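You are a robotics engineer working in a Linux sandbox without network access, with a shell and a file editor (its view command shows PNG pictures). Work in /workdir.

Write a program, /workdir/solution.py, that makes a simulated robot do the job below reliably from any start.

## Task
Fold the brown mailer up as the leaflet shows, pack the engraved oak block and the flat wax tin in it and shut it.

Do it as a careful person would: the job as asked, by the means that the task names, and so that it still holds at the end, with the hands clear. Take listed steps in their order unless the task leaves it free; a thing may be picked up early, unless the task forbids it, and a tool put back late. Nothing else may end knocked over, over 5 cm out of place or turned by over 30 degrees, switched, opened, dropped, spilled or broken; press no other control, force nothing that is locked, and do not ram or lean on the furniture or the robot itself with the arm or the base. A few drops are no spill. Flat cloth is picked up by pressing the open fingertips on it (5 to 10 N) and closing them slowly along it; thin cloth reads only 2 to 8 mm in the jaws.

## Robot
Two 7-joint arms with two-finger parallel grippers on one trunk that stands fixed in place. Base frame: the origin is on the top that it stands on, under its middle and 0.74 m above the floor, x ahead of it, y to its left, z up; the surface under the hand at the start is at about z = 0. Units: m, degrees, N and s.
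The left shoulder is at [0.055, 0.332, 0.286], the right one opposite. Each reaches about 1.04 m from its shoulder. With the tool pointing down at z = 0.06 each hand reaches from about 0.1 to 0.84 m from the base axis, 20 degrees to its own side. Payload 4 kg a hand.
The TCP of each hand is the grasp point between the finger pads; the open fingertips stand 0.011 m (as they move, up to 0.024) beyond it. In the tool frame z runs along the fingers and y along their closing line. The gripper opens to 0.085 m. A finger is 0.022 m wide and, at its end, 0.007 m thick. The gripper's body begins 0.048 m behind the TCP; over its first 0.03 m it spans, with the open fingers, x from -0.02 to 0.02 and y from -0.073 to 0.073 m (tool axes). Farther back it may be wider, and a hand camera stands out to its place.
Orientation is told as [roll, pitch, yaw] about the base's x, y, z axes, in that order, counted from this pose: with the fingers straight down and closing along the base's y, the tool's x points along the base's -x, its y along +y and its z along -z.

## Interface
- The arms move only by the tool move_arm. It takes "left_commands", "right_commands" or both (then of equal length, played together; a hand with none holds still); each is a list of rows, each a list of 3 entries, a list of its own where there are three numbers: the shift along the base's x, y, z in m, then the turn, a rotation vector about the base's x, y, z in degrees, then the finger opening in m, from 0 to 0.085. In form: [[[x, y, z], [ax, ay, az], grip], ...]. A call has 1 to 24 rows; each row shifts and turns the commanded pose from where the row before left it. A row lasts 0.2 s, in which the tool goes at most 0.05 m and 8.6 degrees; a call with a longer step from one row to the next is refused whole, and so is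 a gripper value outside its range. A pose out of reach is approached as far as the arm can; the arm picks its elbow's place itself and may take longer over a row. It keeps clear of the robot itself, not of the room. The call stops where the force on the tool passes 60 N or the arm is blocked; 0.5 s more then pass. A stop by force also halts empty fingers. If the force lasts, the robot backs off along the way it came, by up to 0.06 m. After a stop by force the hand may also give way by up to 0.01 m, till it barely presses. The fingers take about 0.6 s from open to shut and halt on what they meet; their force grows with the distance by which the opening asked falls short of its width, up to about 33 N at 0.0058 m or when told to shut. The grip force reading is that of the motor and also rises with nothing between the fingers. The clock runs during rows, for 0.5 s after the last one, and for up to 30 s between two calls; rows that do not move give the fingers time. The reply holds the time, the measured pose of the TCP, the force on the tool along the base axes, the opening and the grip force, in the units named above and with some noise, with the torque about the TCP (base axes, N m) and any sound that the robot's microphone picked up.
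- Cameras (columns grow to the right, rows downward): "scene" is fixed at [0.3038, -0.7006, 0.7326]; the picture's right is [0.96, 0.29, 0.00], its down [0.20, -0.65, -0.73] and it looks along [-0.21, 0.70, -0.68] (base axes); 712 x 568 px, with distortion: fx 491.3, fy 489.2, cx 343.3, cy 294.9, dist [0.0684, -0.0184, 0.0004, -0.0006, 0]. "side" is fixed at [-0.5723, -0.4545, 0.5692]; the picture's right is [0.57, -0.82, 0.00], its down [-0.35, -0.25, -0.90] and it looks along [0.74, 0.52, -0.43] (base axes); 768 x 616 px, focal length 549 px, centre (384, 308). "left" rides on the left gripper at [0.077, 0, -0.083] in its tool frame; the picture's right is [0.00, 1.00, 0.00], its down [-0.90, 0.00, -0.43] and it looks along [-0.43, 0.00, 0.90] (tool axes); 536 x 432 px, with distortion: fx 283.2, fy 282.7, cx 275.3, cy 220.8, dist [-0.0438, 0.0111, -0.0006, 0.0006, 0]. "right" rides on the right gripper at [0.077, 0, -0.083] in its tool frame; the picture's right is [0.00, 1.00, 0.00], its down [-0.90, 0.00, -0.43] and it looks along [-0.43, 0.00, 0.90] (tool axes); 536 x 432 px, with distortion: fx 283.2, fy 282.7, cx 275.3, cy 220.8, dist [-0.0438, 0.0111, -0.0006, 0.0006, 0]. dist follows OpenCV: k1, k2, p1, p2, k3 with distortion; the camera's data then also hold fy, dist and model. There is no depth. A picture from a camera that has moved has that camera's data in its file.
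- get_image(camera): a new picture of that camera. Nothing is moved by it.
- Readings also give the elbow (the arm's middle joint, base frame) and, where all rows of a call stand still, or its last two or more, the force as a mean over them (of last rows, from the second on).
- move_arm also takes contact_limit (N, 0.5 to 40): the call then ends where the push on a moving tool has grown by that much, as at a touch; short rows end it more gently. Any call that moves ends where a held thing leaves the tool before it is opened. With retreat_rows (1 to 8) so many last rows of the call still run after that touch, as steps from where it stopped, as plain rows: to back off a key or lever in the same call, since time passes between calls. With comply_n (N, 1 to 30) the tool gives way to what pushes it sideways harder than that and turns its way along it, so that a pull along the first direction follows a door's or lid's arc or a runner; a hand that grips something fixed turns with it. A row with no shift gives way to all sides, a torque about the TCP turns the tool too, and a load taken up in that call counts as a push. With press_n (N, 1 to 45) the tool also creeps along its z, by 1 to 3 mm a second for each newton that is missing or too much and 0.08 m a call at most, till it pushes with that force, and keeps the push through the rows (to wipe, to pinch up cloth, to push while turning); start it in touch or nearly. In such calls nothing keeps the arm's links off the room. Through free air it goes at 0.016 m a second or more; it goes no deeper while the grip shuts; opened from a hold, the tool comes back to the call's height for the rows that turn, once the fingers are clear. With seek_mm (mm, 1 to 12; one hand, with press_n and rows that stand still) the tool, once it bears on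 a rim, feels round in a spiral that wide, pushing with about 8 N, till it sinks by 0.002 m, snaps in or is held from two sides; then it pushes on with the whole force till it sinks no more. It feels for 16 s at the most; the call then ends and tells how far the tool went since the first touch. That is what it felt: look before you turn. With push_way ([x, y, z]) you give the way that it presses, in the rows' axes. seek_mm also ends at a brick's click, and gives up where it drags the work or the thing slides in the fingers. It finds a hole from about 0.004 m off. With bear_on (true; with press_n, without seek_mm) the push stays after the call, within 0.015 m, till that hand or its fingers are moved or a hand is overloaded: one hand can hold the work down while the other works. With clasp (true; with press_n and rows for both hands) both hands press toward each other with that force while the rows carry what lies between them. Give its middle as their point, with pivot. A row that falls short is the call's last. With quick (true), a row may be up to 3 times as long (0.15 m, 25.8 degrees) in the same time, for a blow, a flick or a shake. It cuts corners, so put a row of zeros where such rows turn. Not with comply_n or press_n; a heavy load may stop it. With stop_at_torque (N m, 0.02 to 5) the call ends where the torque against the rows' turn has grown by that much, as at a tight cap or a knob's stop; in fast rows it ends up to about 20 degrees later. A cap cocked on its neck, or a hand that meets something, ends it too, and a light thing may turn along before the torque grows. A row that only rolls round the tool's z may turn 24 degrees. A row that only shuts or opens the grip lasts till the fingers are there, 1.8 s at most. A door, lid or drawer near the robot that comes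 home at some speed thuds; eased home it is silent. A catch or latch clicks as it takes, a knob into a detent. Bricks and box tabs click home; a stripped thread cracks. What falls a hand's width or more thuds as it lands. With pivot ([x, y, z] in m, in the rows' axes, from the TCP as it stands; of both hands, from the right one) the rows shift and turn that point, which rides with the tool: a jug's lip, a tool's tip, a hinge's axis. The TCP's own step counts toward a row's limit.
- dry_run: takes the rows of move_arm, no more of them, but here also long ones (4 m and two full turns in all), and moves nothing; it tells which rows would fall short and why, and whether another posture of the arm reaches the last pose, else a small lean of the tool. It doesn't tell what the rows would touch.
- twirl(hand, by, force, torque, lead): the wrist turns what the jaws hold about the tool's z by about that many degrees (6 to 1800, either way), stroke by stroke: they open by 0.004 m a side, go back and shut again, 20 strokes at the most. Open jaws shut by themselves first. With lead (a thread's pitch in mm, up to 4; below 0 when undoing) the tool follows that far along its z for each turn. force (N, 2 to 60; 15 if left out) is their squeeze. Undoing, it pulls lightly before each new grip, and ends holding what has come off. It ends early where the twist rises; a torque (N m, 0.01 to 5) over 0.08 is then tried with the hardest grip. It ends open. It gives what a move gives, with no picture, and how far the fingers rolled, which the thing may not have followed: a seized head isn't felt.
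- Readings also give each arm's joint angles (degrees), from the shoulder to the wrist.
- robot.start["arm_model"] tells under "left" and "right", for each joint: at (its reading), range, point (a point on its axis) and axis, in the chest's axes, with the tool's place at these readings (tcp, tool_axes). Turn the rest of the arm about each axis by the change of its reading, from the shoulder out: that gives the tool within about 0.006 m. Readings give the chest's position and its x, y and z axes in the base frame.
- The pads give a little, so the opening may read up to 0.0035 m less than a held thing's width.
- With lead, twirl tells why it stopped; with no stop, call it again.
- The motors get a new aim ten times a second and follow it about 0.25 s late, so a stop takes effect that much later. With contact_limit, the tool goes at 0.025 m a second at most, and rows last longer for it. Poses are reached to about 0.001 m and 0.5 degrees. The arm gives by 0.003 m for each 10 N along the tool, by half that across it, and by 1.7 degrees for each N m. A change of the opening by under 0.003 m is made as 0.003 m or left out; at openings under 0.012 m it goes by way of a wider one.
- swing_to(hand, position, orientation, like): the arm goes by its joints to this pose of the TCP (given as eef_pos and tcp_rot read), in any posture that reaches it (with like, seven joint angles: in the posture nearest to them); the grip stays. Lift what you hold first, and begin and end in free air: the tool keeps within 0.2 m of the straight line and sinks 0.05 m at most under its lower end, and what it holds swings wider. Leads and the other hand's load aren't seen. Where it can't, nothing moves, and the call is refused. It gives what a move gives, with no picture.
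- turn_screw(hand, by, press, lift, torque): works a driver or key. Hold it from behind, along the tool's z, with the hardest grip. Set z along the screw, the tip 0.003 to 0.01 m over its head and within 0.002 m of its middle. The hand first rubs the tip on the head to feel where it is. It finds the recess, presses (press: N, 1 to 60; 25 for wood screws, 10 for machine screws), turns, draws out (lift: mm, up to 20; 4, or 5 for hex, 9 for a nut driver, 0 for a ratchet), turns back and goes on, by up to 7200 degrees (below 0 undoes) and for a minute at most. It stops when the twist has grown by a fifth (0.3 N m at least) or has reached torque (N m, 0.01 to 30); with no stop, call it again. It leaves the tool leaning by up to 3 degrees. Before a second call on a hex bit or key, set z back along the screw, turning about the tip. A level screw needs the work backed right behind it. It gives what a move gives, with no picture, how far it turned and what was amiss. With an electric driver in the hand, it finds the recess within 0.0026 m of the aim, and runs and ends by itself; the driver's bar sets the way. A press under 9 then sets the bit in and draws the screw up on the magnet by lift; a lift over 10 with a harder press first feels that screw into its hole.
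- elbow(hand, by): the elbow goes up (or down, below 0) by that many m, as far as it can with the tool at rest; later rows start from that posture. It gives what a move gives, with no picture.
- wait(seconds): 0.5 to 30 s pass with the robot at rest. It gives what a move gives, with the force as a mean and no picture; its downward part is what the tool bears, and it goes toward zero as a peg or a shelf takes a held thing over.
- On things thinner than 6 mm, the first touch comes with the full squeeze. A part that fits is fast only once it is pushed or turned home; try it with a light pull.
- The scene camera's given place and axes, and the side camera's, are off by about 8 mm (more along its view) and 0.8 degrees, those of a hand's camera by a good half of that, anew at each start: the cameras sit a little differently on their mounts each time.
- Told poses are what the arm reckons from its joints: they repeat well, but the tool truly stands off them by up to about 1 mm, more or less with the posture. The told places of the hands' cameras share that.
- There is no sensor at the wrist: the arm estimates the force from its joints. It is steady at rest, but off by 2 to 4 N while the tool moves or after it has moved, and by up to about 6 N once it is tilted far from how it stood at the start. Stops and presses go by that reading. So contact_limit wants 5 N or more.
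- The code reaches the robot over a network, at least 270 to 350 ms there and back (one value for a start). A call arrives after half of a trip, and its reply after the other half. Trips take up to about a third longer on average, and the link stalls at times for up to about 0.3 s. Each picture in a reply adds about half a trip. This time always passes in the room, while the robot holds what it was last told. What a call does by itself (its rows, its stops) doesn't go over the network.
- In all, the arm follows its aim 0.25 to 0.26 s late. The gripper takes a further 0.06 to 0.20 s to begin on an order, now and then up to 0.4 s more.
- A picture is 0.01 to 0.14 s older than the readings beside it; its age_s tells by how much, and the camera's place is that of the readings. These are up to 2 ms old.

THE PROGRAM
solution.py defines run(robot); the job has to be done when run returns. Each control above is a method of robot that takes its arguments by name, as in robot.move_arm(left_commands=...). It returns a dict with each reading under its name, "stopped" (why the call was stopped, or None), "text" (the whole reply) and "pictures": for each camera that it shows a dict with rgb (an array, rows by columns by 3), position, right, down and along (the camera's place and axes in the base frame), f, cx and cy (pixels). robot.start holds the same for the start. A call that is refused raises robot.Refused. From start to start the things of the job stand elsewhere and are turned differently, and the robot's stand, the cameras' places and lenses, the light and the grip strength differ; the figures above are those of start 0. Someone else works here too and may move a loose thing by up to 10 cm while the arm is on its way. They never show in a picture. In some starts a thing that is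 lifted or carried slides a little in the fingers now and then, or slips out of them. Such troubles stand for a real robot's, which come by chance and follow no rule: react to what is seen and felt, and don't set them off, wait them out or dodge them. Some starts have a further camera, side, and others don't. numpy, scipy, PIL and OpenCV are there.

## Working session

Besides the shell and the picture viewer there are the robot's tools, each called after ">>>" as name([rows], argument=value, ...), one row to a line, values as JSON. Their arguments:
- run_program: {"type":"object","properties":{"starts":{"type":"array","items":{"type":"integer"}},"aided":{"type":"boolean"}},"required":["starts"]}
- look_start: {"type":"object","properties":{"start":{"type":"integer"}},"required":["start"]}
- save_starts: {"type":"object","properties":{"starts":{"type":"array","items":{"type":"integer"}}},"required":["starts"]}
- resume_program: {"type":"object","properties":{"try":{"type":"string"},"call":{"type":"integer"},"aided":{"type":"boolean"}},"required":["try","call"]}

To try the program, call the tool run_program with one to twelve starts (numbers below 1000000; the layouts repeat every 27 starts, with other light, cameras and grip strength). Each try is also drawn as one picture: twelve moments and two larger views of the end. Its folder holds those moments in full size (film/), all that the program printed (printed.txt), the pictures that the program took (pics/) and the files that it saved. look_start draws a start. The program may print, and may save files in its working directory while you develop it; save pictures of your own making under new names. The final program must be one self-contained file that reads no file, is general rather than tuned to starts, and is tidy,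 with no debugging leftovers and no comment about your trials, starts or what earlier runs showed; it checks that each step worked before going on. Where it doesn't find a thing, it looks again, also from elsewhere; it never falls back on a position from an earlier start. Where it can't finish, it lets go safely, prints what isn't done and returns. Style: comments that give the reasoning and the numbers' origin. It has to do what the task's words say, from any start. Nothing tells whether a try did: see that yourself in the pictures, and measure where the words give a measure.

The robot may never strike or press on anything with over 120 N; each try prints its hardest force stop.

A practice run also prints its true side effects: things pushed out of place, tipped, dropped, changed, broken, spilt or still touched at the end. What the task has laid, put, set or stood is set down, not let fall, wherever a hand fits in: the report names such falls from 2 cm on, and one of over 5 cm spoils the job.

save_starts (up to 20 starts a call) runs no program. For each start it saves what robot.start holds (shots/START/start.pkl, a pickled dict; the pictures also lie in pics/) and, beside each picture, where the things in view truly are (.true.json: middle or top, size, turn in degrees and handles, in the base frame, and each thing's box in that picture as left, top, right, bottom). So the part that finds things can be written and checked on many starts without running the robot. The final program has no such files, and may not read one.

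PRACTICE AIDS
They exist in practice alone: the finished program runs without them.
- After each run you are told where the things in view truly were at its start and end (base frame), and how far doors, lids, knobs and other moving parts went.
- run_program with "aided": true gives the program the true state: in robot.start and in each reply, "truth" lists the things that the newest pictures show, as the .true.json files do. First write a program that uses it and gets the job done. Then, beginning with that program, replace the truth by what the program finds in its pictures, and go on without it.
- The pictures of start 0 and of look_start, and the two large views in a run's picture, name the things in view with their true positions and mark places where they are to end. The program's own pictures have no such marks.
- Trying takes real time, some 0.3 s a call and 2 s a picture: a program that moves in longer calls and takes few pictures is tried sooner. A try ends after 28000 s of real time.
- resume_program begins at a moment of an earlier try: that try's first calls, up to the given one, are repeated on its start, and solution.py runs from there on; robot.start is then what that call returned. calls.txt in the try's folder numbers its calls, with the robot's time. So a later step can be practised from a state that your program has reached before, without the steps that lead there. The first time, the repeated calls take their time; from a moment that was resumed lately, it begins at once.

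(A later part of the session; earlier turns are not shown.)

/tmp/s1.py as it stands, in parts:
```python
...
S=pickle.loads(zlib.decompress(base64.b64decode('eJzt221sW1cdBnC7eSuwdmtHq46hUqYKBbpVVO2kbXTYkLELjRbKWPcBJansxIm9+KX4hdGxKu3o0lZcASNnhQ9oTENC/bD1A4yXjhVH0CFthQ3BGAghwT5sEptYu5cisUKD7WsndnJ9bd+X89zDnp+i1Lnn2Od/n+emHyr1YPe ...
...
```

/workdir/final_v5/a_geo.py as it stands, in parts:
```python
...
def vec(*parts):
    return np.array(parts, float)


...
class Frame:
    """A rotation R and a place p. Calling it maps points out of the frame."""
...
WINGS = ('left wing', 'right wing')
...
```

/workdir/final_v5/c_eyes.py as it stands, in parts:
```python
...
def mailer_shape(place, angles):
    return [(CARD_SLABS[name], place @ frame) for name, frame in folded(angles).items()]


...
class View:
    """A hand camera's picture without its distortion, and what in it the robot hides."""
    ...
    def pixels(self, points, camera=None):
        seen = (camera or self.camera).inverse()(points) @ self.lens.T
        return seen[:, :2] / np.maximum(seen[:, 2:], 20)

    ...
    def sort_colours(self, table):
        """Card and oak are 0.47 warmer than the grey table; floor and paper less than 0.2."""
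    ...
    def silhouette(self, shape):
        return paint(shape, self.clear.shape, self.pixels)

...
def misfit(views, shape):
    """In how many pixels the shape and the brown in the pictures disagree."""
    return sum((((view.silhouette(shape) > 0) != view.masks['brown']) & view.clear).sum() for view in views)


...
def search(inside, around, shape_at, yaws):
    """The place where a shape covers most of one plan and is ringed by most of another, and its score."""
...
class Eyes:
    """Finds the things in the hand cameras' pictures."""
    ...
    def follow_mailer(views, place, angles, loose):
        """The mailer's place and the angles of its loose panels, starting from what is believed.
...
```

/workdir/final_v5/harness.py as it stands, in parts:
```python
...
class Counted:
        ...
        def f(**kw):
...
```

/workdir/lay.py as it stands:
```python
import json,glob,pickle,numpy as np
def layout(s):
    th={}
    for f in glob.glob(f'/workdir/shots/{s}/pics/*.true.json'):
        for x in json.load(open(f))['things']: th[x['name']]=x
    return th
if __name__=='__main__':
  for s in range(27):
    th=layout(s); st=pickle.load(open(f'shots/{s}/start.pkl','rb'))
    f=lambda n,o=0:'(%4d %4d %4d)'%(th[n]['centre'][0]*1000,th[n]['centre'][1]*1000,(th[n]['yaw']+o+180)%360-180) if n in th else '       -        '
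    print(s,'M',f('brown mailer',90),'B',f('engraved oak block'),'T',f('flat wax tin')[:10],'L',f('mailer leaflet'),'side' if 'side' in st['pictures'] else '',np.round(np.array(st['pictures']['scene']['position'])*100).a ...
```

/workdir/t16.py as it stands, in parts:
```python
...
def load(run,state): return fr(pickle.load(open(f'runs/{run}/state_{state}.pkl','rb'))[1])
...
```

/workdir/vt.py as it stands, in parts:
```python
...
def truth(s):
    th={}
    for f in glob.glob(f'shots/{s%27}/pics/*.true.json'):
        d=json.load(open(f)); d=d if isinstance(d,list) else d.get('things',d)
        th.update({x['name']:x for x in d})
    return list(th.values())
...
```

```bash
cd /workdir/runs; ls | tail -12; for s in 21 5; do echo "#### $s"; cat 074_start$s/log.txt | cut -c1-230; cat 074_start$s/printed.txt | head -20; done
```

```text
068_start13
069_start13
070_start13
071_start13
072_start13
073_start13
074_start0
074_start11
074_start2
074_start21
074_start5
074_start7
#### 21
== 0 find the mailer, the block and the tin call 0 t 0.0
   call 1 move_arm: None []
!! trouble at call 1 
  item block c20 (221.0,-455.0,127.0) | true [ 221. -455.   10.] -53.0
  item tin c20 (211.7,302.9,-0.2) | true [212. 301.  10.] -106.0
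 found c20 t76 (118.9,-134.8,176.5)  | err(1.2,-0.2,-0.5) true 
== 1 raise the front wall call 20 t 75.5
 >park c20 block
  item block c25 (221.3,-453.7,127.3) | true [ 221. -455.   10.] -53.0
   call 31 move_arm: stopped in row 9 (right hand): the force on the tool changed by as much as was asked; the commanded pose now l []
 >park c36 tin
  item tin c41 (210.6,302.2,-0.4) | true [212. 301.  10.] -106.0
   call 48 move_arm: stopped in row 9 (right hand): the force on the tool changed by as much as was asked; the commanded pose now l []
 look rl 0s  c58 t190 (118.4,-134.5,176.4)  | err(1.6,-0.4,-0.6) true 
   call 60 move_arm: stopped in row 4 (right hand): the force on the tool changed by as much as was asked; the commanded pose now l []
 look l 0s  c64 t202 (118.5,-134.3,176.3)  | err(1.5,-0.8,-0.7) true 
 look  0s [front=90|front=75] c79 t247 (118.9,-134.2,176.6) front=90 | err(0.9,-1.0,-0.4) true front=75
== 2 raise the back wall call 79 t 246.6
 >pinch c79 left [-61.4   0.    5. ] 90
 look lr 2s  c83 t258 (119.7,-134.2,176.6) front=76 | err(0.1,-1.0,-0.4) true 
 >carry c86 (168.5,66.1,-2.4)
 look  0s  c95 t293 (166.6,70.9,-2.8) front=87 | err(-0.9,1.9,0.2) true 
 >pinch c95 right [-61.4  25.    5. ] 90
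 look rl 0s  c99 t302 (166.6,70.5,-2.7) front=76 | err(-1.1,1.5,0.3) true 
 >carry c102 (150.0,130.0,27.0)
 look  0s  c110 t328 (151.4,129.6,26.1) front=77 | err(-0.2,1.7,0.1) true 
 >pinch c110 right [-61.4  25.    5. ] 90
 look rl 0s  c115 t341 (151.9,129.5,26.2) front=75 | err(0.2,1.5,0.2) true 
 >carry c118 (150.0,130.0,27.0)
 >lift_lid c119
 look l 0s  c122 t367 (149.8,130.3,27.0) front=90 | err(-1.1,2.1,-0.0) true front=90
   call 142 move_arm: stopped in row 3 (right hand): the held thing left the tool; the commanded pose is now the measured one []
 look l 1s [back=72 lid=0|back=70 lid=1] c154 t458 (222.0,-51.1,0.0) front=90 back=72 lid=0 | err(-0.8,0.9,0.0) true back=70
== 3 crease the back wall call 154 t 457.6
 >carry c154 (150.0,130.0,27.0)
 look l 0s  c156 t463 (149.9,130.2,27.0) front=90 back=65 lid=-2 | err(-1.3,1.5,-0.0) true back=65
   call 161 force {'left': array([25. , 14.7, 21.7]), 'right': array([-16.5,  -9. ,   4.6])}
   call 163 force {'left': array([22.5, 11.4, 27.2]), 'right': array([-16.5,  -9.2,   4. ])}
   call 165 force {'left': array([20.6,  9.7, 32.1]), 'right': array([-16.3,  -9.6,   3.7])}
 look l 1s [back=84 lid=-36|back=86 lid=-39] c175 t516 (150.1,129.8,27.0) front=90 back=84 lid=-36 | err(-1.3,1.5,-0.0) true back=86 lbe=-44 rbe=-44 lid=-39
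== 4 fold in the left ears call 175 t 515.7
 >carry c176 (205.0,-54.0,0.0)
 >pinch c182 right [-61.4 -45.    5. ] -90
 look rl 0s  c186 t544 (205.4,-54.0,-0.4) front=76 back=81 lid=-38 | err(-1.0,0.6,-0.4) true front=75 back=82
 >carry c189 (205.0,-54.0,0.0)
 look l 0s  c193 t562 (205.0,-55.3,0.0) front=89 back=82 lid=-38 | err(-0.8,0.3,0.0) true front=90
 look l 0s [lfe=85|lfe=84] [lbe=85|lbe=82] c207 t611 (232.0,-65.6,0.0) front=89 back=82 lid=-38 | err(-0.8,0.4,0.0) true lfe=84 lbe=82 rbe=-41
== 5 fold in the right ears call 207 t 611.0
 >pinch c207 left [-61.4  45.    5. ] 90
 look lr 1s  c217 t632 (232.5,-65.3,-0.3) front=76 back=82 lid=-38 | err(-0.7,0.7,-0.3) true front=76
 >carry c220 (205.0,54.0,0.0)
 look r 0s  c224 t653 (205.0,53.3,-0.0) front=90 back=83 lid=-40 | err(-0.6,1.3,-0.0) true front=90
!! trouble at call 234 
 look  0s  c245 t718 (231.9,67.4,0.2) front=77 back=82 lid=-40 | err(-0.6,1.5,0.2) true rbe=82
 >pinch c245 right [-61.4  25.    5. ] 90
 look rl 0s  c249 t728 (232.2,67.6,0.3) front=76 back=82 lid=-40 | err(-0.4,1.4,0.3) true front=76 rfe=82
 >carry c252 (205.0,54.0,0.0)
 look  0s  c260 t753 (205.6,53.4,-0.2) front=77 back=81 lid=-40 | err(-0.4,1.5,-0.2) true 
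 >pinch c260 left [-61.4  45.    5. ] 90
 look lr 0s  c264 t762 (206.1,52.3,-0.2) front=75 back=81 lid=-39 | err(-0.1,0.3,-0.2) true 
 >carry c267 (205.0,54.0,0.0)
 look r 0s  c271 t780 (205.0,54.2,-0.0) front=90 back=82 lid=-38 | err(0.4,0.2,-0.0) true front=90
 look r 0s [rfe=85|rfe=84] [rbe=85|rbe=84] c285 t828 (232.0,66.0,-0.0) front=90 back=81 lid=-39 | err(0.8,0.2,-0.0) true 
== 6 roll the right wall over call 285 t 827.6
 >carry c285 (232.0,66.0,0.0)
 look r 0s  c290 t836 (232.0,66.2,-0.0) front=90 back=82 lid=-38 | err(0.8,0.4,-0.0) true 
   call 298 move_arm: stopped in row 3 (right hand): the held thing left the tool; the commanded pose is now the measured one []
   call 307 move_arm: None ['heard: click, click']
== 7 roll the left wall over call 310 t 882.7
 >pinch c310 right [-61.4 -45.    5. ] -90
 look rl 0s  c321 t908 (230.2,66.8,-0.1) lid=-40 | err(-0.6,0.8,-0.1) true ri=100 rfe=90 rt=79 ro=90 back=88 rbe=90
 >carry c324 (232.0,-66.0,0.0)
 look l 0s  c328 t928 (232.0,-66.1,-0.0) lid=-41 | err(-0.2,0.7,-0.0) true 
   call 339 move_arm: None ['heard: click, click']
== 8 pack the block call 343 t 964.7
 >carry c346 (222.0,20.0,0.0)
  item block c356 (216.8,-552.2,134.8) | true [ 216. -553.   10.] -45.0
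 look l 0s  c362 t1014 (221.7,21.1,-0.3) lid=-39 | err(-1.1,1.1,-0.3) true lfe=90 lo=90 lt=82 li=97 lbe=90
   call 364 move_arm: stopped in row 23 (right hand): the force on the tool changed by as much as was asked; the commanded pose now  []
== 9 pack the tin call 369 t 1040.1
  item tin c373 (104.6,-578.2,-1.9) | true [ 104. -579.   10.] -106.0
 look l 0s  c379 t1068 (222.2,20.9,-0.4) lid=-39 | err(-1.2,0.9,-0.4) true 
   call 381 move_arm: stopped in row 21 (right hand): the force on the tool changed by as much as was asked; the commanded pose now  []
== 10 stand the lid upright call 386 t 1091.8
 >pinch c386 right [-61.4 -55.   35. ] 90
 look rl 0s  c390 t1101 (223.1,20.6,-0.1) lid=-38 | err(-0.2,0.6,-0.1) true 
 >carry c393 (212.0,55.0,0.0)
 look l 0s  c396 t1113 (212.0,55.8,-0.0) lid=-38 | err(-0.8,1.4,-0.0) true 
 look l 0s [lid=1|lid=-2] c404 t1153 (212.0,56.5,-0.0) lid=1 | err(-0.8,2.4,-0.0) true back=91 lid=-2
== 11 crease the wings call 404 t 1153.1
 >carry c405 (222.0,20.0,0.0)
 look  0s  c413 t1172 (221.8,18.9,-0.1) lid=2 | err(-0.6,0.9,-0.1) true 
 look  0s [lw=60|lw=59] [rw=60|rw=59] c430 t1225 (223.3,20.3,-0.4) lid=3 | err(-0.3,1.0,-0.4) true lw=59 rw=59
== 12 crease the tuck call 430 t 1225.4
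 >pinch c430 right [-61.4 -55.   35. ] 90
 look rl 0s  c434 t1236 (223.3,20.3,-0.4) lid=3 | err(-0.2,1.0,-0.4) true 
 >carry c437 (212.0,55.0,0.0)
 look l 0s  c440 t1248 (212.0,56.2,0.0) lid=3 | err(-0.2,2.4,0.0) true 
 look l 0s [tuck=45|tuck=1] c453 t1289 (212.0,55.4,0.0) lid=-13 | err(-0.8,2.3,0.0) true lid=-15
== 13 stand the lid upright again call 453 t 1288.9
 >carry c453 (212.0,55.0,0.0)
 look l 0s  c455 t1292 (212.0,55.6,0.0) lid=-12 | err(-0.5,2.3,0.0) true 
 look l 0s [lid=1|lid=-5] c464 t1333 (212.0,55.3,0.0) lid=1 | err(-0.5,2.2,0.0) true lid=-5
== 14 lower the lid with its wings inside call 464 t 1332.9
 >carry c465 (222.0,20.0,0.0)
 look  1s [lid=-3 tuck=50 lw=60 rw=60|lid=-5 tuck=49 lw=59 rw=57] c473 t1352 (222.3,19.2,-0.1) lid=-3 | err(-0.4,1.2,-0.1) true tuck=49
 look  0s  c479 t1365 (221.7,19.6,-0.0) lid=-1 | err(-0.9,1.6,-0.0) true 
 look  1s [lid=45 tuck=50 lw=88 rw=88|lid=42 tuck=49 lw=88 rw=88] c493 t1399 (213.6,19.9,0.4) lid=45 | err(-0.4,0.9,-0.6) true lw=88 rw=88 lid=42
== 15 tuck the lid in call 493 t 1398.6
 look lr 0s  c497 t1406 (213.6,19.2,0.5) lid=47 | err(-0.9,0.7,-0.5) true 
   call 504 move_arm: stopped in row 9 (right hand): the held thing left the tool; the commanded pose is now the measured one []
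 look  1s [lid=90 tuck=90 lw=88 rw=88|lid=90 tuck=49 lw=89 rw=89] c521 t1462 (209.7,19.0,0.5) lid=90 | err(-0.3,1.0,-0.5) true lid=90
end call 521 t 1461.5
Trying to find the mailer, the block and the tin: out of reach.
Trying to fold in the right ears: swing_to was refused: it found no way there; nothing moved.
DONE
#### 5
== 0 find the mailer, the block and the tin call 0 t 0.0
  item block c17 (211.0,-435.8,121.3) | true [ 209. -435.   10.] -59.0
  item tin c17 (84.3,156.0,1.1) | true [ 84. 156.  10.] 90.0
 found c17 t59 (174.6,-80.8,178.4)  | err(-1.2,0.4,0.4) true 
== 1 raise the front wall call 17 t 58.7
 >park c17 block
  item block c22 (209.7,-434.8,121.2) | true [ 209. -435.   10.] -59.0
   call 28 move_arm: stopped in row 9 (right hand): the force on the tool changed by as much as was asked; the commanded pose now l []
 >park c33 tin
  item tin c38 (84.2,156.2,1.5) | true [ 84. 156.  10.] 90.0
!! trouble at call 41 
   call 42 move_arm: stopped in row 3 (right hand): the held thing left the tool; the commanded pose is now the measured one []
 look  0s  c49 t136 (173.9,-80.9,178.4)  | err(-0.5,0.7,0.4) true 
  item tin c66 (91.6,180.1,1.9) | true [ 91. 180.  10.] 95.0
 >park c66 tin
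  item tin c71 (92.7,179.6,-1.7) | true [ 91. 180.  10.] 95.0
   call 79 move_arm: stopped in row 9 (right hand): the force on the tool changed by as much as was asked; the commanded pose now l []
 look lr 0s  c89 t269 (174.5,-80.2,178.3)  | err(-1.1,-0.3,0.3) true 
   call 91 move_arm: stopped in row 4 (left hand): the force on the tool changed by as much as was asked; the commanded pose now li []
 look r 0s  c95 t280 (173.3,-81.2,178.4)  | err(0.0,0.6,0.4) true 
   call 98 force {'left': array([-4.6,  4.4, 23.9]), 'right': array([ 0.7, -2.5, 40.5])}
 look  0s [front=75|front=73] c110 t318 (171.4,-81.7,178.8) front=75 | err(-0.5,0.8,-0.2) true front=73
== 2 raise the back wall call 110 t 317.6
 >pinch c110 right [-61.4  25.    5. ] 90
 look rl 0s  c114 t327 (171.7,-81.4,178.9) front=72 | err(-0.9,0.4,-0.1) true 
 >carry c117 (150.0,130.0,27.0)
 >lift_lid c119
 look l 0s  c122 t362 (151.5,127.2,27.0) front=90 | err(-0.7,-2.4,0.0) true front=90
 look l 1s [back=66 lid=12|back=74 lid=1] c153 t448 (222.0,-45.5,0.0) front=90 back=66 lid=12 | err(-1.6,-1.9,0.0) true back=74
== 3 crease the back wall call 153 t 448.4
 >carry c153 (150.0,130.0,27.0)
 look l 0s  c155 t453 (149.6,130.7,27.0) front=89 back=66 lid=10 | err(-0.6,-0.0,0.0) true 
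   call 160 force {'left': array([23.2, 12.8, 20.7]), 'right': array([-13.3, -10.5,   1. ])}
   call 162 force {'left': array([20.1, 10.4, 29.4]), 'right': array([-13.3, -10.3,   1.7])}
   call 164 force {'left': array([18.8,  9.5, 33.6]), 'right': array([-13.4, -10.3,   1.7])}
 look l 1s [back=76 lid=-28|back=84 lid=-39] c174 t506 (150.3,129.3,27.0) front=90 back=76 lid=-28 | err(-1.3,-2.4,0.0) true lbe=-44 back=84 rbe=-44 lid=-39
== 4 fold in the left ears call 174 t 505.5
 >carry c175 (205.0,-54.0,0.0)
 >pinch c181 right [-61.4 -45.    5. ] -90
 look rl 1s  c185 t533 (206.8,-52.1,0.0) front=74 back=77 lid=-28 | err(0.0,-0.3,0.0) true front=73
 >carry c188 (205.0,-54.0,0.0)
 look l 0s  c192 t552 (205.0,-54.8,0.0) front=89 back=80 lid=-28 | err(-0.8,-1.6,0.0) true front=90
 look l 0s [lfe=85|lfe=84] [lbe=85|lbe=84] c206 t600 (232.0,-65.6,0.0) front=89 back=80 lid=-30 | err(0.4,-1.2,0.0) true lfe=84 lbe=84
== 5 fold in the right ears call 206 t 599.7
 >pinch c206 left [-61.4  45.    5. ] 90
 look lr 1s  c216 t620 (233.0,-66.5,-0.0) front=74 back=79 lid=-31 | err(0.8,-1.9,-0.0) true front=73
 >carry c219 (205.0,54.0,0.0)
 look r 0s  c223 t640 (205.0,55.2,0.0) front=89 back=81 lid=-34 | err(0.6,-0.4,0.0) true front=90 rbe=-39
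 look r 0s [rfe=85|rfe=82] [rbe=85|rbe=84] c237 t687 (232.0,66.7,0.0) front=89 back=81 lid=-36 | err(0.8,-0.1,0.0) true rfe=82 rbe=84
== 6 roll the right wall over call 237 t 687.0
 >carry c237 (232.0,66.0,0.0)
 look r 0s  c242 t696 (232.0,66.2,0.0) front=89 back=82 lid=-37 | err(1.4,0.2,0.0) true 
   call 261 move_arm: None ['heard: click, click']
== 7 roll the left wall over call 265 t 748.4
 >pinch c265 right [-61.4 -45.    5. ] -90
 look rl 0s  c276 t774 (232.2,65.8,-0.1) lid=-39 | err(1.4,-0.2,-0.1) true rfe=90 ri=100 rt=79 ro=90 back=88 rbe=90
 >carry c279 (232.0,-66.0,0.0)
 look l 0s  c283 t793 (232.0,-65.8,0.0) lid=-41 | err(-0.2,-1.4,0.0) true 
   call 294 move_arm: None ['heard: click, click']
== 8 pack the block call 298 t 829.3
 >carry c301 (222.0,20.0,0.0)
  item block c311 (215.6,-552.1,135.0) | true [ 215. -552.   10.] -45.0
 look l 0s  c317 t877 (223.0,19.7,0.1) lid=-38 | err(0.4,-1.1,0.1) true lfe=90 lo=90 lt=82 li=98 lbe=90
   call 319 move_arm: stopped in row 22 (right hand): the force on the tool changed by as much as was asked; the commanded pose now  []
== 9 pack the tin call 324 t 903.4
  item tin c328 (102.7,-581.3,0.2) | true [ 103. -581.   10.] 96.0
 look l 0s  c334 t933 (226.7,19.6,0.4) lid=-38 | err(0.3,-1.4,0.4) true 
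   call 336 move_arm: stopped in row 21 (right hand): the force on the tool changed by as much as was asked; the commanded pose now  []
== 10 stand the lid upright call 341 t 961.0
 >pinch c341 right [-61.4 -55.   35. ] 90
 look rl 0s  c345 t970 (227.3,19.8,0.5) lid=-38 | err(0.8,-1.2,0.5) true 
 >carry c348 (212.0,55.0,0.0)
 look l 0s  c351 t982 (212.0,55.0,0.0) lid=-37 | err(0.4,-1.4,0.0) true 
 look l 0s [lid=1|lid=-4] c359 t1022 (212.0,55.7,0.0) lid=1 | err(0.5,-0.6,0.0) true back=91 lid=-4
== 11 crease the wings call 359 t 1022.0
 >carry c360 (222.0,20.0,0.0)
 look  0s  c368 t1041 (221.9,20.0,-0.1) lid=-0 | err(0.6,-0.7,-0.1) true 
 look  1s [lw=60|lw=59] [rw=60|rw=59] c385 t1093 (223.1,19.7,-0.5) lid=3 | err(1.1,-0.9,-0.5) true lw=59 rw=59 lid=-1
== 12 crease the tuck call 385 t 1092.9
 >pinch c385 right [-61.4 -55.   35. ] 90
 look rl 0s  c389 t1104 (223.0,19.2,-0.4) lid=3 | err(1.5,-1.3,-0.4) true 
 >carry c392 (212.0,55.0,0.0)
 look l 0s  c395 t1115 (212.0,55.4,-0.0) lid=1 | err(-0.2,-0.6,-0.0) true 
 look l 0s [tuck=45|tuck=1] c408 t1155 (212.0,55.3,-0.0) lid=-14 | err(-0.2,-0.7,-0.0) true lid=-16
== 13 stand the lid upright again call 408 t 1154.6
 >carry c408 (212.0,55.0,0.0)
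 look l 0s  c410 t1158 (212.0,55.4,-0.0) lid=-13 | err(-0.2,-0.7,-0.0) true 
 look l 0s [lid=-2|lid=-5] c419 t1198 (212.0,54.9,-0.0) lid=-2 | err(-0.2,-1.1,-0.0) true lid=-5
== 14 lower the lid with its wings inside call 419 t 1197.7
 >carry c420 (222.0,20.0,0.0)
 look  1s [lid=-3 tuck=50 lw=60 rw=60|lid=-5 tuck=49 lw=59 rw=57] c428 t1216 (222.6,19.9,-0.2) lid=-3 | err(1.0,-0.8,-0.2) true tuck=49
 look  0s  c434 t1229 (222.3,19.6,-0.0) lid=-1 | err(0.6,-1.0,-0.0) true 
 look  1s [lid=42 tuck=50 lw=88 rw=88|lid=38 tuck=49 lw=88 rw=88] c448 t1262 (215.1,19.9,-0.1) lid=42 | err(1.1,-0.4,-0.1) true lw=88 rw=88 lid=38
== 15 tuck the lid in call 448 t 1262.3
 look lr 0s  c452 t1269 (214.6,20.3,-0.1) lid=42 | err(0.4,-0.0,-0.1) true 
 look  1s [lid=87 tuck=90 lw=88 rw=88|lid=89 tuck=49 lw=89 rw=89] c475 t1323 (213.8,19.0,-0.2) lid=87 | err(0.8,-1.0,-0.2) true lid=89
end call 475 t 1322.7
Trying to raise the front wall: the tin is not in the fingers.
DONE
```

```bash
cd /workdir/runs; for s in 0 11; do echo "#### $s"; grep -E "\[|!!|force \{|==" 074_start$s/log.txt | grep -v "item\|pinch\|force on the tool" | cut -c1-170; cat 074_start$s/printed.txt | head; done; sed -n 225,245p 074_start21/calls.txt | cut -c1-260
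```

```text
#### 0
== 0 find the mailer, the block and the tin call 0 t 0.0
== 1 raise the front wall call 17 t 58.0
 look  1s [front=75|front=0] c78 t251 (183.3,136.6,15.7) front=75 | err(0.8,-1.7,-0.3) true 
== 2 raise the back wall call 78 t 251.4
   call 109 move_arm: stopped in row 3 (right hand): the held thing left the tool; the commanded pose is now the measured one []
 look l 1s [back=72 lid=6|back=75 lid=1] c121 t380 (222.0,-47.2,-0.0) front=90 back=72 lid=6 | err(0.2,-2.2,-0.0) true back=75
== 3 crease the back wall call 121 t 380.2
   call 127 force {'left': array([23.3, 12.7, 20.3]), 'right': array([-13.3,  -7.8,   0.9])}
   call 129 force {'left': array([20.7, 10.6, 26.4]), 'right': array([-13.5,  -8.4,   0.6])}
   call 131 force {'left': array([20.2,  8.1, 33.4]), 'right': array([-13.3,  -8.3,   0.8])}
 look l 1s [back=80 lid=-26|back=90 lid=-39] c141 t437 (149.8,130.3,27.0) front=90 back=80 lid=-26 | err(0.2,-1.5,-0.0) true back=90 lid=-39 lbe=-45 rbe=-45
== 4 fold in the left ears call 141 t 437.1
 look l 0s [lfe=85|lfe=85] [lbe=85|lbe=86] c173 t536 (232.0,-66.2,-0.0) front=89 back=81 lid=-31 | err(-0.4,-2.2,-0.0) true lbe=86 rbe=-41 lfe=85
== 5 fold in the right ears call 173 t 536.1
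 look r 0s [rfe=85|rfe=84] [rbe=85|rbe=81] c204 t626 (232.0,65.8,0.0) front=89 back=81 lid=-37 | err(-0.2,-1.0,0.0) true rbe=81 rfe=84
== 6 roll the right wall over call 204 t 626.5
   call 217 move_arm: stopped in row 3 (right hand): the held thing left the tool; the commanded pose is now the measured one []
   call 221 force {'left': array([ 1.2, -2.9, -1. ]), 'right': array([ 0.1, -4.5, 36. ])}
   call 225 move_arm: None ['heard: click, click']
   call 225 force {'left': array([ 0.4, -3. , -2.5]), 'right': array([-0.8, -4.6, 35.7])}
== 7 roll the left wall over call 229 t 683.5
   call 256 move_arm: stopped in row 1 (left hand): the held thing left the tool; the commanded pose is now the measured one []
   call 258 move_arm: None ['heard: click, click']
   call 259 force {'left': array([-1. ,  5.8, 36.2]), 'right': array([ 1.9, -2.4, -2.3])}
== 8 pack the block call 263 t 771.0
== 9 pack the tin call 289 t 846.8
== 10 stand the lid upright call 306 t 904.7
 look l 0s [lid=1|lid=-1] c324 t967 (212.0,54.4,0.0) lid=1 | err(-0.3,-1.6,0.0) true back=91 lid=-1
== 11 crease the wings call 324 t 967.2
 look  1s [lw=60|lw=58] [rw=60|rw=60] c350 t1040 (226.9,19.1,0.7) lid=3 | err(1.5,-0.8,-0.3) true lw=58 rw=60
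== 12 crease the tuck call 350 t 1040.4
 look l 0s [tuck=45|tuck=1] c373 t1104 (212.0,54.0,0.0) lid=-14 | err(-0.7,-2.0,0.0) true lid=-16
== 13 stand the lid upright again call 373 t 1104.1
 look l 0s [lid=-2|lid=-5] c384 t1148 (212.0,55.1,0.0) lid=-2 | err(-0.5,-2.0,0.0) true lid=-5
== 14 lower the lid with its wings inside call 384 t 1148.4
 look  1s [lid=-3 tuck=50 lw=60 rw=60|lid=-5 tuck=49 lw=58 rw=58] c393 t1168 (223.9,20.5,0.0) lid=-3 | err(1.9,-1.4,0.0) true tuck=49
 look  1s [lid=42 tuck=50 lw=88 rw=88|lid=39 tuck=49 lw=88 rw=88] c413 t1216 (215.4,18.9,0.1) lid=42 | err(1.4,-1.0,0.1) true lid=39 lw=88 rw=88
== 15 tuck the lid in call 413 t 1215.5
   call 424 move_arm: stopped in row 9 (right hand): the held thing left the tool; the commanded pose is now the measured one []
 look  1s [lid=90 tuck=90 lw=88 rw=88|lid=39 tuck=49 lw=89 rw=89] c441 t1279 (208.4,18.7,0.1) lid=90 | err(2.4,-1.3,0.1) true 
DONE
#### 11
== 0 find the mailer, the block and the tin call 0 t 0.0
== 1 raise the front wall call 17 t 59.5
   call 86 force {'left': array([ 3.3,  2.8, 31.9]), 'right': array([-4.4, -1.8,  2.8])}
   call 87 force {'left': array([ 3.2,  2.7, 32. ]), 'right': array([-3.7, -1.8,  2.5])}
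   call 88 force {'left': array([ 3.2,  2.8, 31.9]), 'right': array([-3.9, -1.6,  2.1])}
   call 89 force {'left': array([ 3.1,  2.7, 31.8]), 'right': array([-1.4, -1.4, -0.1])}
   call 91 force {'left': array([ 3.1,  2.7, 31.9]), 'right': array([-1.4, -0.4, -0.5])}
 look  1s [front=80|front=0] c98 t331 (189.0,119.3,20.3) front=80 | err(1.0,-0.4,0.3) true 
== 2 raise the back wall call 98 t 330.7
 look l 1s [back=66 lid=12|back=71 lid=1] c140 t457 (222.0,-47.8,0.0) front=91 back=66 lid=12 | err(0.2,0.2,0.0) true back=71
== 3 crease the back wall call 140 t 457.0
   call 147 force {'left': array([24.2, 13.8, 21.4]), 'right': array([-13.4,  -9. ,   6.8])}
   call 149 force {'left': array([21.1, 13.3, 27. ]), 'right': array([-13.3,  -9.1,   6.8])}
   call 151 force {'left': array([20.8,  8.6, 33.9]), 'right': array([-13.2,  -9.6,   3.7])}
 look l 1s [back=80 lid=-26|back=90 lid=-40] c161 t515 (149.7,130.6,27.0) front=92 back=80 lid=-26 | err(-0.2,0.7,0.0) true lid=-40 back=90 lbe=-44 rbe=-44
== 4 fold in the left ears call 161 t 514.9
 look l 0s [lfe=85|lfe=83] [lbe=85|lbe=84] c193 t611 (232.0,-65.2,-0.0) front=90 back=82 lid=-29 | err(-0.4,0.6,-0.0) true lbe=84 rbe=-41 lfe=83
== 5 fold in the right ears call 193 t 610.9
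 look r 0s [rfe=85|rfe=84] [rbe=85|rbe=82] c224 t701 (232.0,65.5,-0.0) front=89 back=80 lid=-37 | err(-0.8,-0.5,-0.0) true back=80 rbe=82 rfe=84
== 6 roll the right wall over call 224 t 701.2
   call 240 force {'left': array([ 1.2,  0. , -0.5]), 'right': array([-4.4, -8.9, 49.2])}
   call 241 move_arm: None ['heard: click, click']
== 7 roll the left wall over call 244 t 748.0
   call 271 move_arm: stopped in row 1 (left hand): the held thing left the tool; the commanded pose is now the measured one ['heard: click, click']
   call 274 force {'left': array([-2.9,  6. , 44.2]), 'right': array([-1.7, -0.1,  1.6])}
== 8 pack the block call 278 t 831.7
== 9 pack the tin call 304 t 908.0
== 10 stand the lid upright call 336 t 1006.7
 look l 0s [lid=1|lid=-4] c354 t1068 (212.0,55.7,0.0) lid=1 | err(-0.3,1.2,0.0) true lid=-4 back=91
== 11 crease the wings call 354 t 1068.4
 look  1s [lw=60|lw=60] [rw=60|rw=59] c380 t1141 (225.4,20.3,-0.9) lid=3 | err(1.1,1.3,0.1) true lid=-1 lw=60 rw=59
== 12 crease the tuck call 380 t 1140.6
 look l 0s [tuck=40|tuck=1] c403 t1204 (212.0,54.0,-0.0) lid=-13 | err(0.2,-0.1,-0.0) true lid=-16
== 13 stand the lid upright again call 403 t 1203.7
 look l 0s [lid=1|lid=-5] c414 t1248 (212.0,55.5,-0.0) lid=1 | err(-0.5,0.7,-0.0) true lid=-5
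== 14 lower the lid with its wings inside call 414 t 1247.5
 look  1s [lid=-3 tuck=50 lw=60 rw=60|lid=-5 tuck=49 lw=59 rw=57] c423 t1267 (223.7,20.5,-0.5) lid=-3 | err(1.3,0.9,-0.5) true tuck=49
 look  1s [lid=45 tuck=50 lw=88 rw=88|lid=40 tuck=49 lw=88 rw=88] c443 t1313 (215.5,21.1,-0.6) lid=45 | err(1.2,0.7,-0.6) true lid=40 lw=88 rw=88
== 15 tuck the lid in call 443 t 1313.2
   call 454 move_arm: stopped in row 9 (right hand): the held thing left the tool; the commanded pose is now the measured one []
 look  1s [lid=90 tuck=90 lw=88 rw=88|lid=90 tuck=49 lw=89 rw=89] c471 t1376 (212.9,21.3,-0.5) lid=90 | err(1.5,1.3,-0.5) true lid=90
DONE
225 655.2 s move_arm
226 658.5 s swing_to
227 662.4 s move_arm
228 667.2 s wait
229 670.1 s move_arm
230 674.0 s move_arm
231 677.8 s move_arm
232 682.6 s wait
233 685.8 s move_arm
234 688.4 s move_arm
235 690.3 s move_arm
236 692.2 s move_arm
237 695.7 s swing_to
238 697.3 s move_arm
239 702.2 s swing_to
240 711.1 s swing_to
241 713.0 s move_arm
242 717.5 s swing_to
243 717.8 s get_image
244 718.4 s get_image
245 725.1 s swing_to
```

```bash
cd /workdir; cat t16.py; cat sim.py | head -120; ls runs/074_start7 | head -30
```

```text
import pickle,json,sys
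for f in('a_geo','b_arms','c_eyes','d_plan','e_job','dbg'): exec(open(f'/workdir/final/{f}.py').read())
from PIL import Image
fr=lambda x:Frame(np.array(x[1]),x[2]) if isinstance(x,tuple) and len(x)==3 and isinstance(x[0],str) else {k:fr(v) for k,v in x.items()} if isinstance(x,dict) else x
def load(run,state): return fr(pickle.load(open(f'runs/{run}/state_{state}.pkl','rb'))[1])
def mkview(run,name,S,balls=TRUNK):
    p=json.load(open(f'runs/{run}/pics/{name}.json')); p['rgb']=np.array(Image.open(f'runs/{run}/pics/{name}.png').convert('RGB')); h=name.split('_')[1]
    v=View(h,p,S['mount'][h],balls); v.sort_colours(S['table'][h]); v.rgb=cv2.undistort(p['rgb'],v.lens,vec(*p['dist'])); return v
def draw(v,shape):
    im=v.rgb[...,::-1].copy(); im[~v.clear]//=3
    c,_=cv2.findContours(np.uint8(v.masks['brown']),cv2.RETR_LIST,cv2.CHAIN_APPROX_NONE); cv2.drawContours(im,c,-1,(0,255,255),1)
    for slab,frame in shape:
        px=v.pixels(frame(slab.corners)); cv2.polylines(im,[np.int32(px[slab.faces[1]])],True,(255,0,255),1)
    return im
if __name__=='__main__':
    S=load('067_start13',6); J=S['job']; balls=np.vstack([TRUNK]+[arm_balls(h,S['at'][h],S['opening'][h]) for h in SIDE])
    v=mkview('067_start13',sys.argv[1],S,balls); A=dict(J['angles']); A.update({'left front ear':85,'right front ear':85})
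    for e in('right front ear','right back ear'): print(e,[(a,misfit([v],mailer_shape(J['box'],{**A,e:a}))) for a in(-40,-20,0,30,60,85)])
    cv2.imwrite('v/a.png',cv2.resize(draw(v,mailer_shape(J['box'],A)),None,fx=1.6,fy=1.6))
"""offline: kinematic fake with perfect perception"""
import sys,time,pickle; sys.path.insert(0,'/workdir')
from lay import layout
for f in('a_geo','b_arms','c_eyes','d_plan','e_job','dbg'): exec(open(f'/workdir/final/{f}.py').read())
class Fake:
    class Refused(Exception): pass
    def __init__(s,n):
        s.start=dict(pickle.load(open(f'/workdir/shots/{n}/start.pkl','rb'))); s.start['text']=''; s.r=dict(s.start); s.job=None; s.bad={}; s.t=0; s.leaf=None; s.step=''
    def pose(s,h): return Frame(Rotation.from_euler('xyz',s.r[h+'_tcp_rot'],degrees=True).as_matrix()@DOWN,vec(*s.r[h+'_eef_pos'])*1000)
    def put(s,h,T):
        s.r[h+'_tcp_rot']=Rotation.from_matrix(T.R@DOWN).as_euler('xyz',degrees=True); s.r[h+'_eef_pos']=T.p/1000
        tip=T.backed(-TIP); s.r[h+'_elbow']=arm_balls(h,tip)[-1,:3]/1000
        g=s.g.get(h,85); B=arm_balls(h,tip,g); o=OTHER[h]; span=np.linalg.norm(from_shoulder(h,tip))
        m={'near':span-250,'far':715-span,'trunk':gap(B,TRUNK),'other':gap(B,arm_balls(o,s.pose(o).backed(-TIP),s.g.get(o,85)))-5,'wall':505-(B[:,0]+B[:,3]).max()}
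        for i,x in enumerate(vec(175,126,175,175,175,117,175)-abs(posture(h,tip))): m['j%d'%(i+1)]=x
        if s.leaf:
            q=s.leaf.inverse()(B[:,:3]); k=(abs(q[:,0])<210+B[:,3]*.7)&(q[:,2]<265+B[:,3])
            if k.any(): m['leaf']=((-96+.5*q[k,2]-q[k,1])*.894-B[k,3]).min()
        for k,x in m.items():
            key=(s.step,h[0],k)
            if x<0 and x<s.bad.get(key,(0,))[0]: s.bad[key]=(round(x),np.round(tip.p))
    g={}
    def done(s,txt=''): s.r['stopped']=txt or None; s.r['text']=''; return dict(s.r)
    def move_arm(s,contact_limit=None,**kw):
        n=len(next(iter(kw.values()))); s.t+=.2*n+.9
        for i in range(n):
            for k,rows in kw.items():
                h=k[:-9]; d,rv,g=rows[i]; assert np.linalg.norm(d)<=.05 and np.linalg.norm(rv)<=8.6,(d,rv)
                T=s.pose(h); s.g={**s.g,h:g*1000}; T=Frame(turn(rv)@T.R,T.p+vec(*d)*1000); s.put(h,T)
                s.r[h+'_grip_width']=g or (s.w/1000)
                if contact_limit in(7,) and T.backed(-TIP).p[2]<2: return s.done(f'stopped in row {i+1}')
        return s.done()
    w=3
    def swing_to(s,hand,position,orientation,like):
        s.t+=2.6; s.put(hand,Frame(Rotation.from_euler('xyz',orientation,degrees=True).as_matrix()@DOWN,vec(*position)*1000)); return s.done()
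    def wait(s,seconds): s.t+=seconds+.4; s.done(); s.r['text']='heard: click'; return dict(s.r)
def sim(n,verbose=False,jit=0):
    th=layout(n); M=Truth(None).take(list(th.values())); rb=Fake(n); job=Job(rb); rng=np.random.default_rng(jit)
    at=lambda x:flat(x['centre'][0]*1000,x['centre'][1]*1000,x['yaw'])
    if jit: M=flat(*(M.p[:2]+rng.uniform(-40,40,2)),M.yaw+rng.uniform(-10,10))
    if 'mailer leaflet' in th: rb.leaf=at(th['mailer leaflet'])
    log=[]; truth={'block':at(th['engraved oak block']),'tin':at(th['flat wax tin'])}
    def find():
        job.box=M; job.items=dict(truth)
        X,Y=np.meshgrid(*(PLAN_CORNER[i]+CELL*np.arange(PLAN_SIZE[i]) for i in(0,1)),indexing='ij')
        if abs(M.yaw)<90:
            job.table=(X>-60)&(X<480)&((Y<400)&(Y>-780) if M.p[1]<0 else (Y<720)&(Y>-440))
            if rb.leaf: q=rb.leaf.inverse()(np.stack([X,Y,X*0],-1)); job.table&=~((abs(q[...,0])<210)&(q[...,1]>-96))
            else: job.table&=~((X>330)&(Y<-30))
        else: job.table=(X>-50)&(X<300+(Y+430)*.07)&((Y<500)&(Y>-700) if M.p[1]<0 else (Y<780)&(Y>-430))
        job.table&=(np.hypot(X,Y)>60)&(np.hypot(X-60,abs(Y)-330)>60); job.rest()
    job.find_things=find; job.eyes.view=lambda h:None; job.eyes.follow_mailer=lambda v,p,a,l:(p,a)
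    job.eyes.find_item=lambda name,v,m:job.items[name] or truth[name]
    def choose(v,ch):
        for o in ch:
            if len(o)==23: job.angles.update(lid=54)
            if len(o)>100 and 'tuck' in o[0]: job.angles.update({'lid':44 if rb.step.startswith('lower') and job.box.p[0]<216 else 90 if rb.step.startswith('tuck') else 0,'tuck':90 if rb.step.startswith('tuck') else 50})
    job.choose=choose
    tr=job.transfer
    def transfer(name,goals,leans,into):
        rb.w=ITEM_WIDTH[name]; t=time.time(); r=tr(name,goals,leans,into); rb.w=3; log.append(f"{name}>{'box' if into and r else r and np.round(r.p[:2])}"); return r
    job.transfer=transfer
    for nm in('draw_blank','pinch'):
        def w(*a,f=getattr(job,nm),nm=nm):
            if nm!='pinch' or job.holder!=a[0]: log.append('cage' if not a else f'p{a[0][0]}{a[1].p[1]:.0f}')
            return f(*a)
        setattr(job,nm,w)
    t=time.time()
    for what,step in job.steps():
        rb.step=what[:22]
        try: step()
        except Trouble as e: log.append(f'!!{what}: {e}'); break
    print(n,fm(M),' '.join(log),round(rb.t),f'cpu{time.time()-t:.0f}',flush=True)
    return rb.bad
if __name__=='__main__':
    from multiprocessing import Pool
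    S=list(map(int,sys.argv[1:])) or range(27); allb={}
    with Pool(2) as p:
        for n,b in zip(S,p.map(sim,S)):
            for k,v in b.items(): allb.setdefault(k,[]).append((v[0],n,v[1]))
    for k,v in allb.items(): v.sort(key=lambda x:x[0]); print(k,v[0],len(v))
calls.txt
film
film.png
log.txt
pics
printed.txt
solution.py
state_0.pkl
state_1.pkl
state_10.pkl
state_11.pkl
state_2.pkl
state_3.pkl
state_4.pkl
state_5.pkl
state_6.pkl
state_7.pkl
state_8.pkl
state_9.pkl
view_004.pkl
view_005.pkl
view_008.pkl
view_009.pkl
view_012.pkl
view_013.pkl
view_016.pkl
view_017.pkl
view_022.pkl
view_041.pkl
view_042.pkl
```

```bash
cd /workdir; grep -n -A14 "== 11" runs/074_start7/log.txt | cut -c1-200; grep -A12 "== 15" runs/074_start2/log.txt | cut -c1-200
cat > vw.py <<'E'
import pickle,json,sys,glob,re
for f in('a_geo','b_arms','c_eyes','d_plan','e_job','dbg'): exec(open(f'/workdir/final/{f}.py').read())
fr=lambda x:Frame(np.array(x[1]),x[2]) if isinstance(x,tuple) and len(x)==3 and isinstance(x[0],str) else {k:fr(v) for k,v in x.items()} if isinstance(x,dict) else x
def getv(run,n):
    d=pickle.load(open(f'/workdir/runs/{run}/view_{n:03d}.pkl','rb')); S=fr(d['state']); p=dict(d['pic']); p['rgb']=cv2.imdecode(d['jpg'],1); h=d['hand']
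    v=View(h,p,S['mount'][h],d['balls'])
    if h in S['table']: v.sort_colours(S['table'][h])
    v.rgb=cv2.undistort(p['rgb'],v.lens,vec(*p['dist'])); v.S=S; v.J=S['job']; v.truth=d['truth']; return v
def draw(v,*shapes):
    im=v.rgb[...,::-1].copy(); im[~v.clear]=im[~v.clear]//2
    c,_=cv2.findContours(np.uint8(v.masks['brown']),cv2.RETR_LIST,cv2.CHAIN_APPROX_NONE); cv2.drawContours(im,c,-1,(0,255,255),1)
    for shape,col in zip(shapes,((255,0,255),(0,255,0))):
      for slab,frame in shape:
        px=v.pixels(frame(slab.corners)); cv2.polylines(im,[np.int32(px[slab.faces[1]])],True,col,1)
    return im
def calls(run,pat):
    return [int(re.search(r' c(\d+) t',l)[1]) for l in open(f'/workdir/runs/{run}/log.txt') if re.search(pat,l) and l.startswith(' look')]
E
cat > t17.py <<'E'
from vw import *
run='074_start7'; n=calls(run,r'\[lw=')[0]; V=[getv(run,n-1),getv(run,n)]; J=V[0].J
print(J['angles'],V[0].truth[:2])
A=dict(J['angles'])
for w in WINGS: print(w,[(a,[misfit([v],mailer_shape(J['box'],{**A,w:a})) for v in V]) for a in range(0,90,10)])
cv2.imwrite('v/a.png',cv2.resize(np.hstack([draw(v,mailer_shape(J['box'],A)) for v in V]),None,fx=1.4,fy=1.4))
E
python3 t17.py
```

```text
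72:== 11 crease the wings call 343 t 1012.5
73- >carry c344 (222.0,20.0,0.0)
74- look  0s  c352 t1032 (222.2,20.2,-0.1) lid=0 | err(0.2,0.6,-0.1) true 
75- look  0s [lw=10|lw=59] [rw=60|rw=59] c369 t1084 (223.6,21.1,-0.4) lid=3 | err(0.6,0.8,-0.4) true rw=59 lw=59
76-!! trouble at call 369 
77- look  0s  c371 t1084 (223.6,21.1,-0.4) lid=3 | err(0.6,0.8,-0.4) true 
78- look  0s  c373 t1084 (223.7,21.1,-0.4) lid=3 | err(0.7,0.7,-0.4) true 
79-!! trouble at call 379 
80- look  0s  c389 t1144 (245.0,21.4,-9.5) lid=2 | err(0.6,0.6,0.5) true lid=-0
81- >pinch c389 right [-61.4  25.   35. ] 90
82- look rl 0s  c393 t1153 (246.2,22.5,-9.8) lid=3 | err(1.4,1.6,0.2) true 
83- >carry c396 (222.0,20.0,0.0)
84- look  0s  c404 t1177 (222.9,19.8,0.0) lid=1 | err(0.5,0.8,0.0) true 
85- look  0s  c406 t1177 (222.8,19.7,-0.1) lid=1 | err(0.5,0.7,-0.1) true 
86-!! trouble at call 412 
== 15 tuck the lid in call 393 t 1106.2
 look lr 0s  c397 t1113 (211.1,20.0,0.8) lid=45 | err(-2.1,1.4,0.8) true 
   call 404 move_arm: stopped in row 9 (right hand): the held thing left the tool; the commanded pose is now the measured one []
 look  1s [lid=90 tuck=70 lw=88 rw=88|lid=41 tuck=49 lw=89 rw=89] c421 t1168 (204.1,19.2,1.0) lid=90 | err(-2.2,1.3,0.0) true 
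!! trouble at call 421 
 look  0s  c423 t1168 (204.2,19.3,1.1) lid=85 | err(-2.1,1.3,0.1) true 
 look lr 0s  c427 t1176 (203.9,19.9,1.2) lid=90 | err(-2.6,2.1,0.2) true lid=90
 look  1s [lid=90 tuck=90 lw=88 rw=88|lid=90 tuck=49 lw=89 rw=89] c450 t1229 (201.0,19.3,1.3) lid=90 | err(-2.0,1.4,0.3) true 
end call 450 t 1228.7
{'front': 90, 'lid': 0, 'back': 88, 'left back ear': 90, 'right back ear': 90, 'left front ear': 90, 'right front ear': 90, 'right outer': 90, 'right top': 82, 'right inner': 98, 'left outer': 90, 'left top': 82, 'left inner': 98, 'left wing': 60, 'right wing': 60} ([np.float64(223.0), np.float64(20.333333333333332), np.float64(0.0)], {'lid': -0.6, 'right wing': 58.7, 'back': 90.6, 'right back ear': 89.6, 'tuck': 0.7, 'left wing': 59.2, 'right outer': 89.7, 'right top': 80.0, 'left inner': 98.0, 'right inner': 99.3, 'left top': 81.3, 'left back ear': 89.6, 'left outer': 89.7, 'left front ear': 89.6, 'front': 89.9, 'right front ear': 89.6})
left wing [(0, [np.int64(6088), np.int64(2331)]), (10, [np.int64(6088), np.int64(2211)]), (20, [np.int64(6088), np.int64(2217)]), (30, [np.int64(6088), np.int64(2280)]), (40, [np.int64(6088), np.int64(2213)]), (50, [np.int64(6088), np.int64(2135)]), (60, [np.int64(6088), np.int64(2063)]), (70, [np.int64(6088), np.int64(2135)]), (80, [np.int64(6088), np.int64(2184)])]
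right wing [(0, [np.int64(6761), np.int64(2063)]), (10, [np.int64(6598), np.int64(2063)]), (20, [np.int64(6591), np.int64(2063)]), (30, [np.int64(6490), np.int64(2063)]), (40, [np.int64(6395), np.int64(2063)]), (50, [np.int64(6270), np.int64(2063)]), (60, [np.int64(6088), np.int64(2063)]), (70, [np.int64(6182), np.int64(2063)]), (80, [np.int64(6290), np.int64(2063)])]
```

View /workdir/v/a.png

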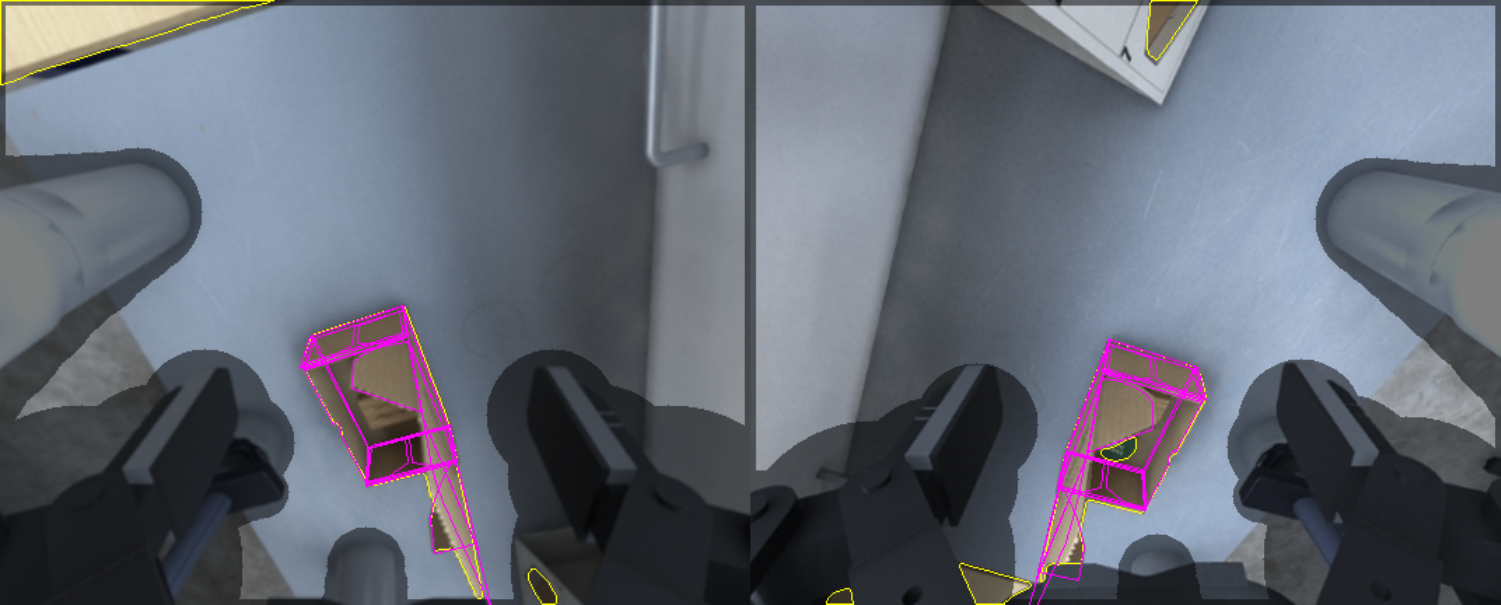

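```bash
cd /workdir; cat > t18.py <<'E'
from vw import *
import sys
def misfit2(views,shape,k=1,w=.1):
    t=0
    for view in views:
        d=np.uint8(((view.silhouette(shape)>0)!=view.masks['brown'])&view.clear)
        t+=cv2.erode(d,np.ones((2*k+1,)*2,np.uint8)).sum(dtype=int)+w*d.sum(dtype=int)
    return t
def case(run,pat,i,two):
    c=calls(run,pat)
    if len(c)<=(i if i>=0 else -i-1): return None
    n=c[i]; V=[getv(run,m) for m in ((n-1,n) if two else (n,))]; return V,V[0].J
if __name__=='__main__':
  for s in (0,7,5,2,21,11):
    run=f'074_start{s}'; V,J=case(run,r'\[lw=',0,True)
    box,A=Eyes.follow_mailer(V,J['box'],J['angles'],J['loose'])
    for w in WINGS:
        for f in(misfit,misfit2):
            c=np.array([f(V,mailer_shape(box,{**A,w:a})) for a in range(0,90,10)]); print(s,w[0],round(A['lid']),f.__name__.ljust(8),np.int32(c-c[6]))
E
python3 t18.py
```

```text
0 l 3 misfit   [465 284 284 289 225 101   0 160 294]
0 l 3 misfit2  [410 229 229 229 180  46   0 116 239]
0 r 3 misfit   [410 159 159 153 165 100   0 132 264]
0 r 3 misfit2  [333 116 116 115 123  53   0  98 228]
7 l 3 misfit   [160 -61 -61 -60  -1  -1   0  92 196]
7 l 3 misfit2  [128 -69 -69 -68  -7 -10   0  80 181]
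7 r 3 misfit   [428 196 196 208 183  57   0 144 285]
7 r 3 misfit2  [394 195 195 196 169  34   0 130 259]
5 l 3 misfit   [414 218 218 221 201  86   0 136 266]
5 l 3 misfit2  [347 186 186 187 162  37   0 111 234]
5 r 3 misfit   [519 285 285 298 254 109   0 179 346]
5 r 3 misfit2  [449 253 253 256 210  49   0 111 283]
2 l 3 misfit   [345 113 113 113 120  55   0 133 250]
2 l 3 misfit2  [306  96  96  96 101  28   0 101 224]
2 r 3 misfit   [440 188 188 190 184  80   0 152 288]
2 r 3 misfit2  [402 170 170 171 156  44   0 109 245]
21 l 3 misfit   [350 117 117 118 131  64   0 116 215]
21 l 3 misfit2  [320 104 104 105 116  43   0  86 198]
21 r 3 misfit   [473 221 221 223 212 108   0 145 288]
21 r 3 misfit2  [414 198 198 198 179  64   0  98 240]
11 l 3 misfit   [436 208 208 212 205  99   0 142 287]
11 l 3 misfit2  [371 177 177 181 168  50   0  94 244]
11 r 3 misfit   [480 268 268 266 231  88   0 137 291]
11 r 3 misfit2  [443 244 244 253 211  55   0 113 256]
```

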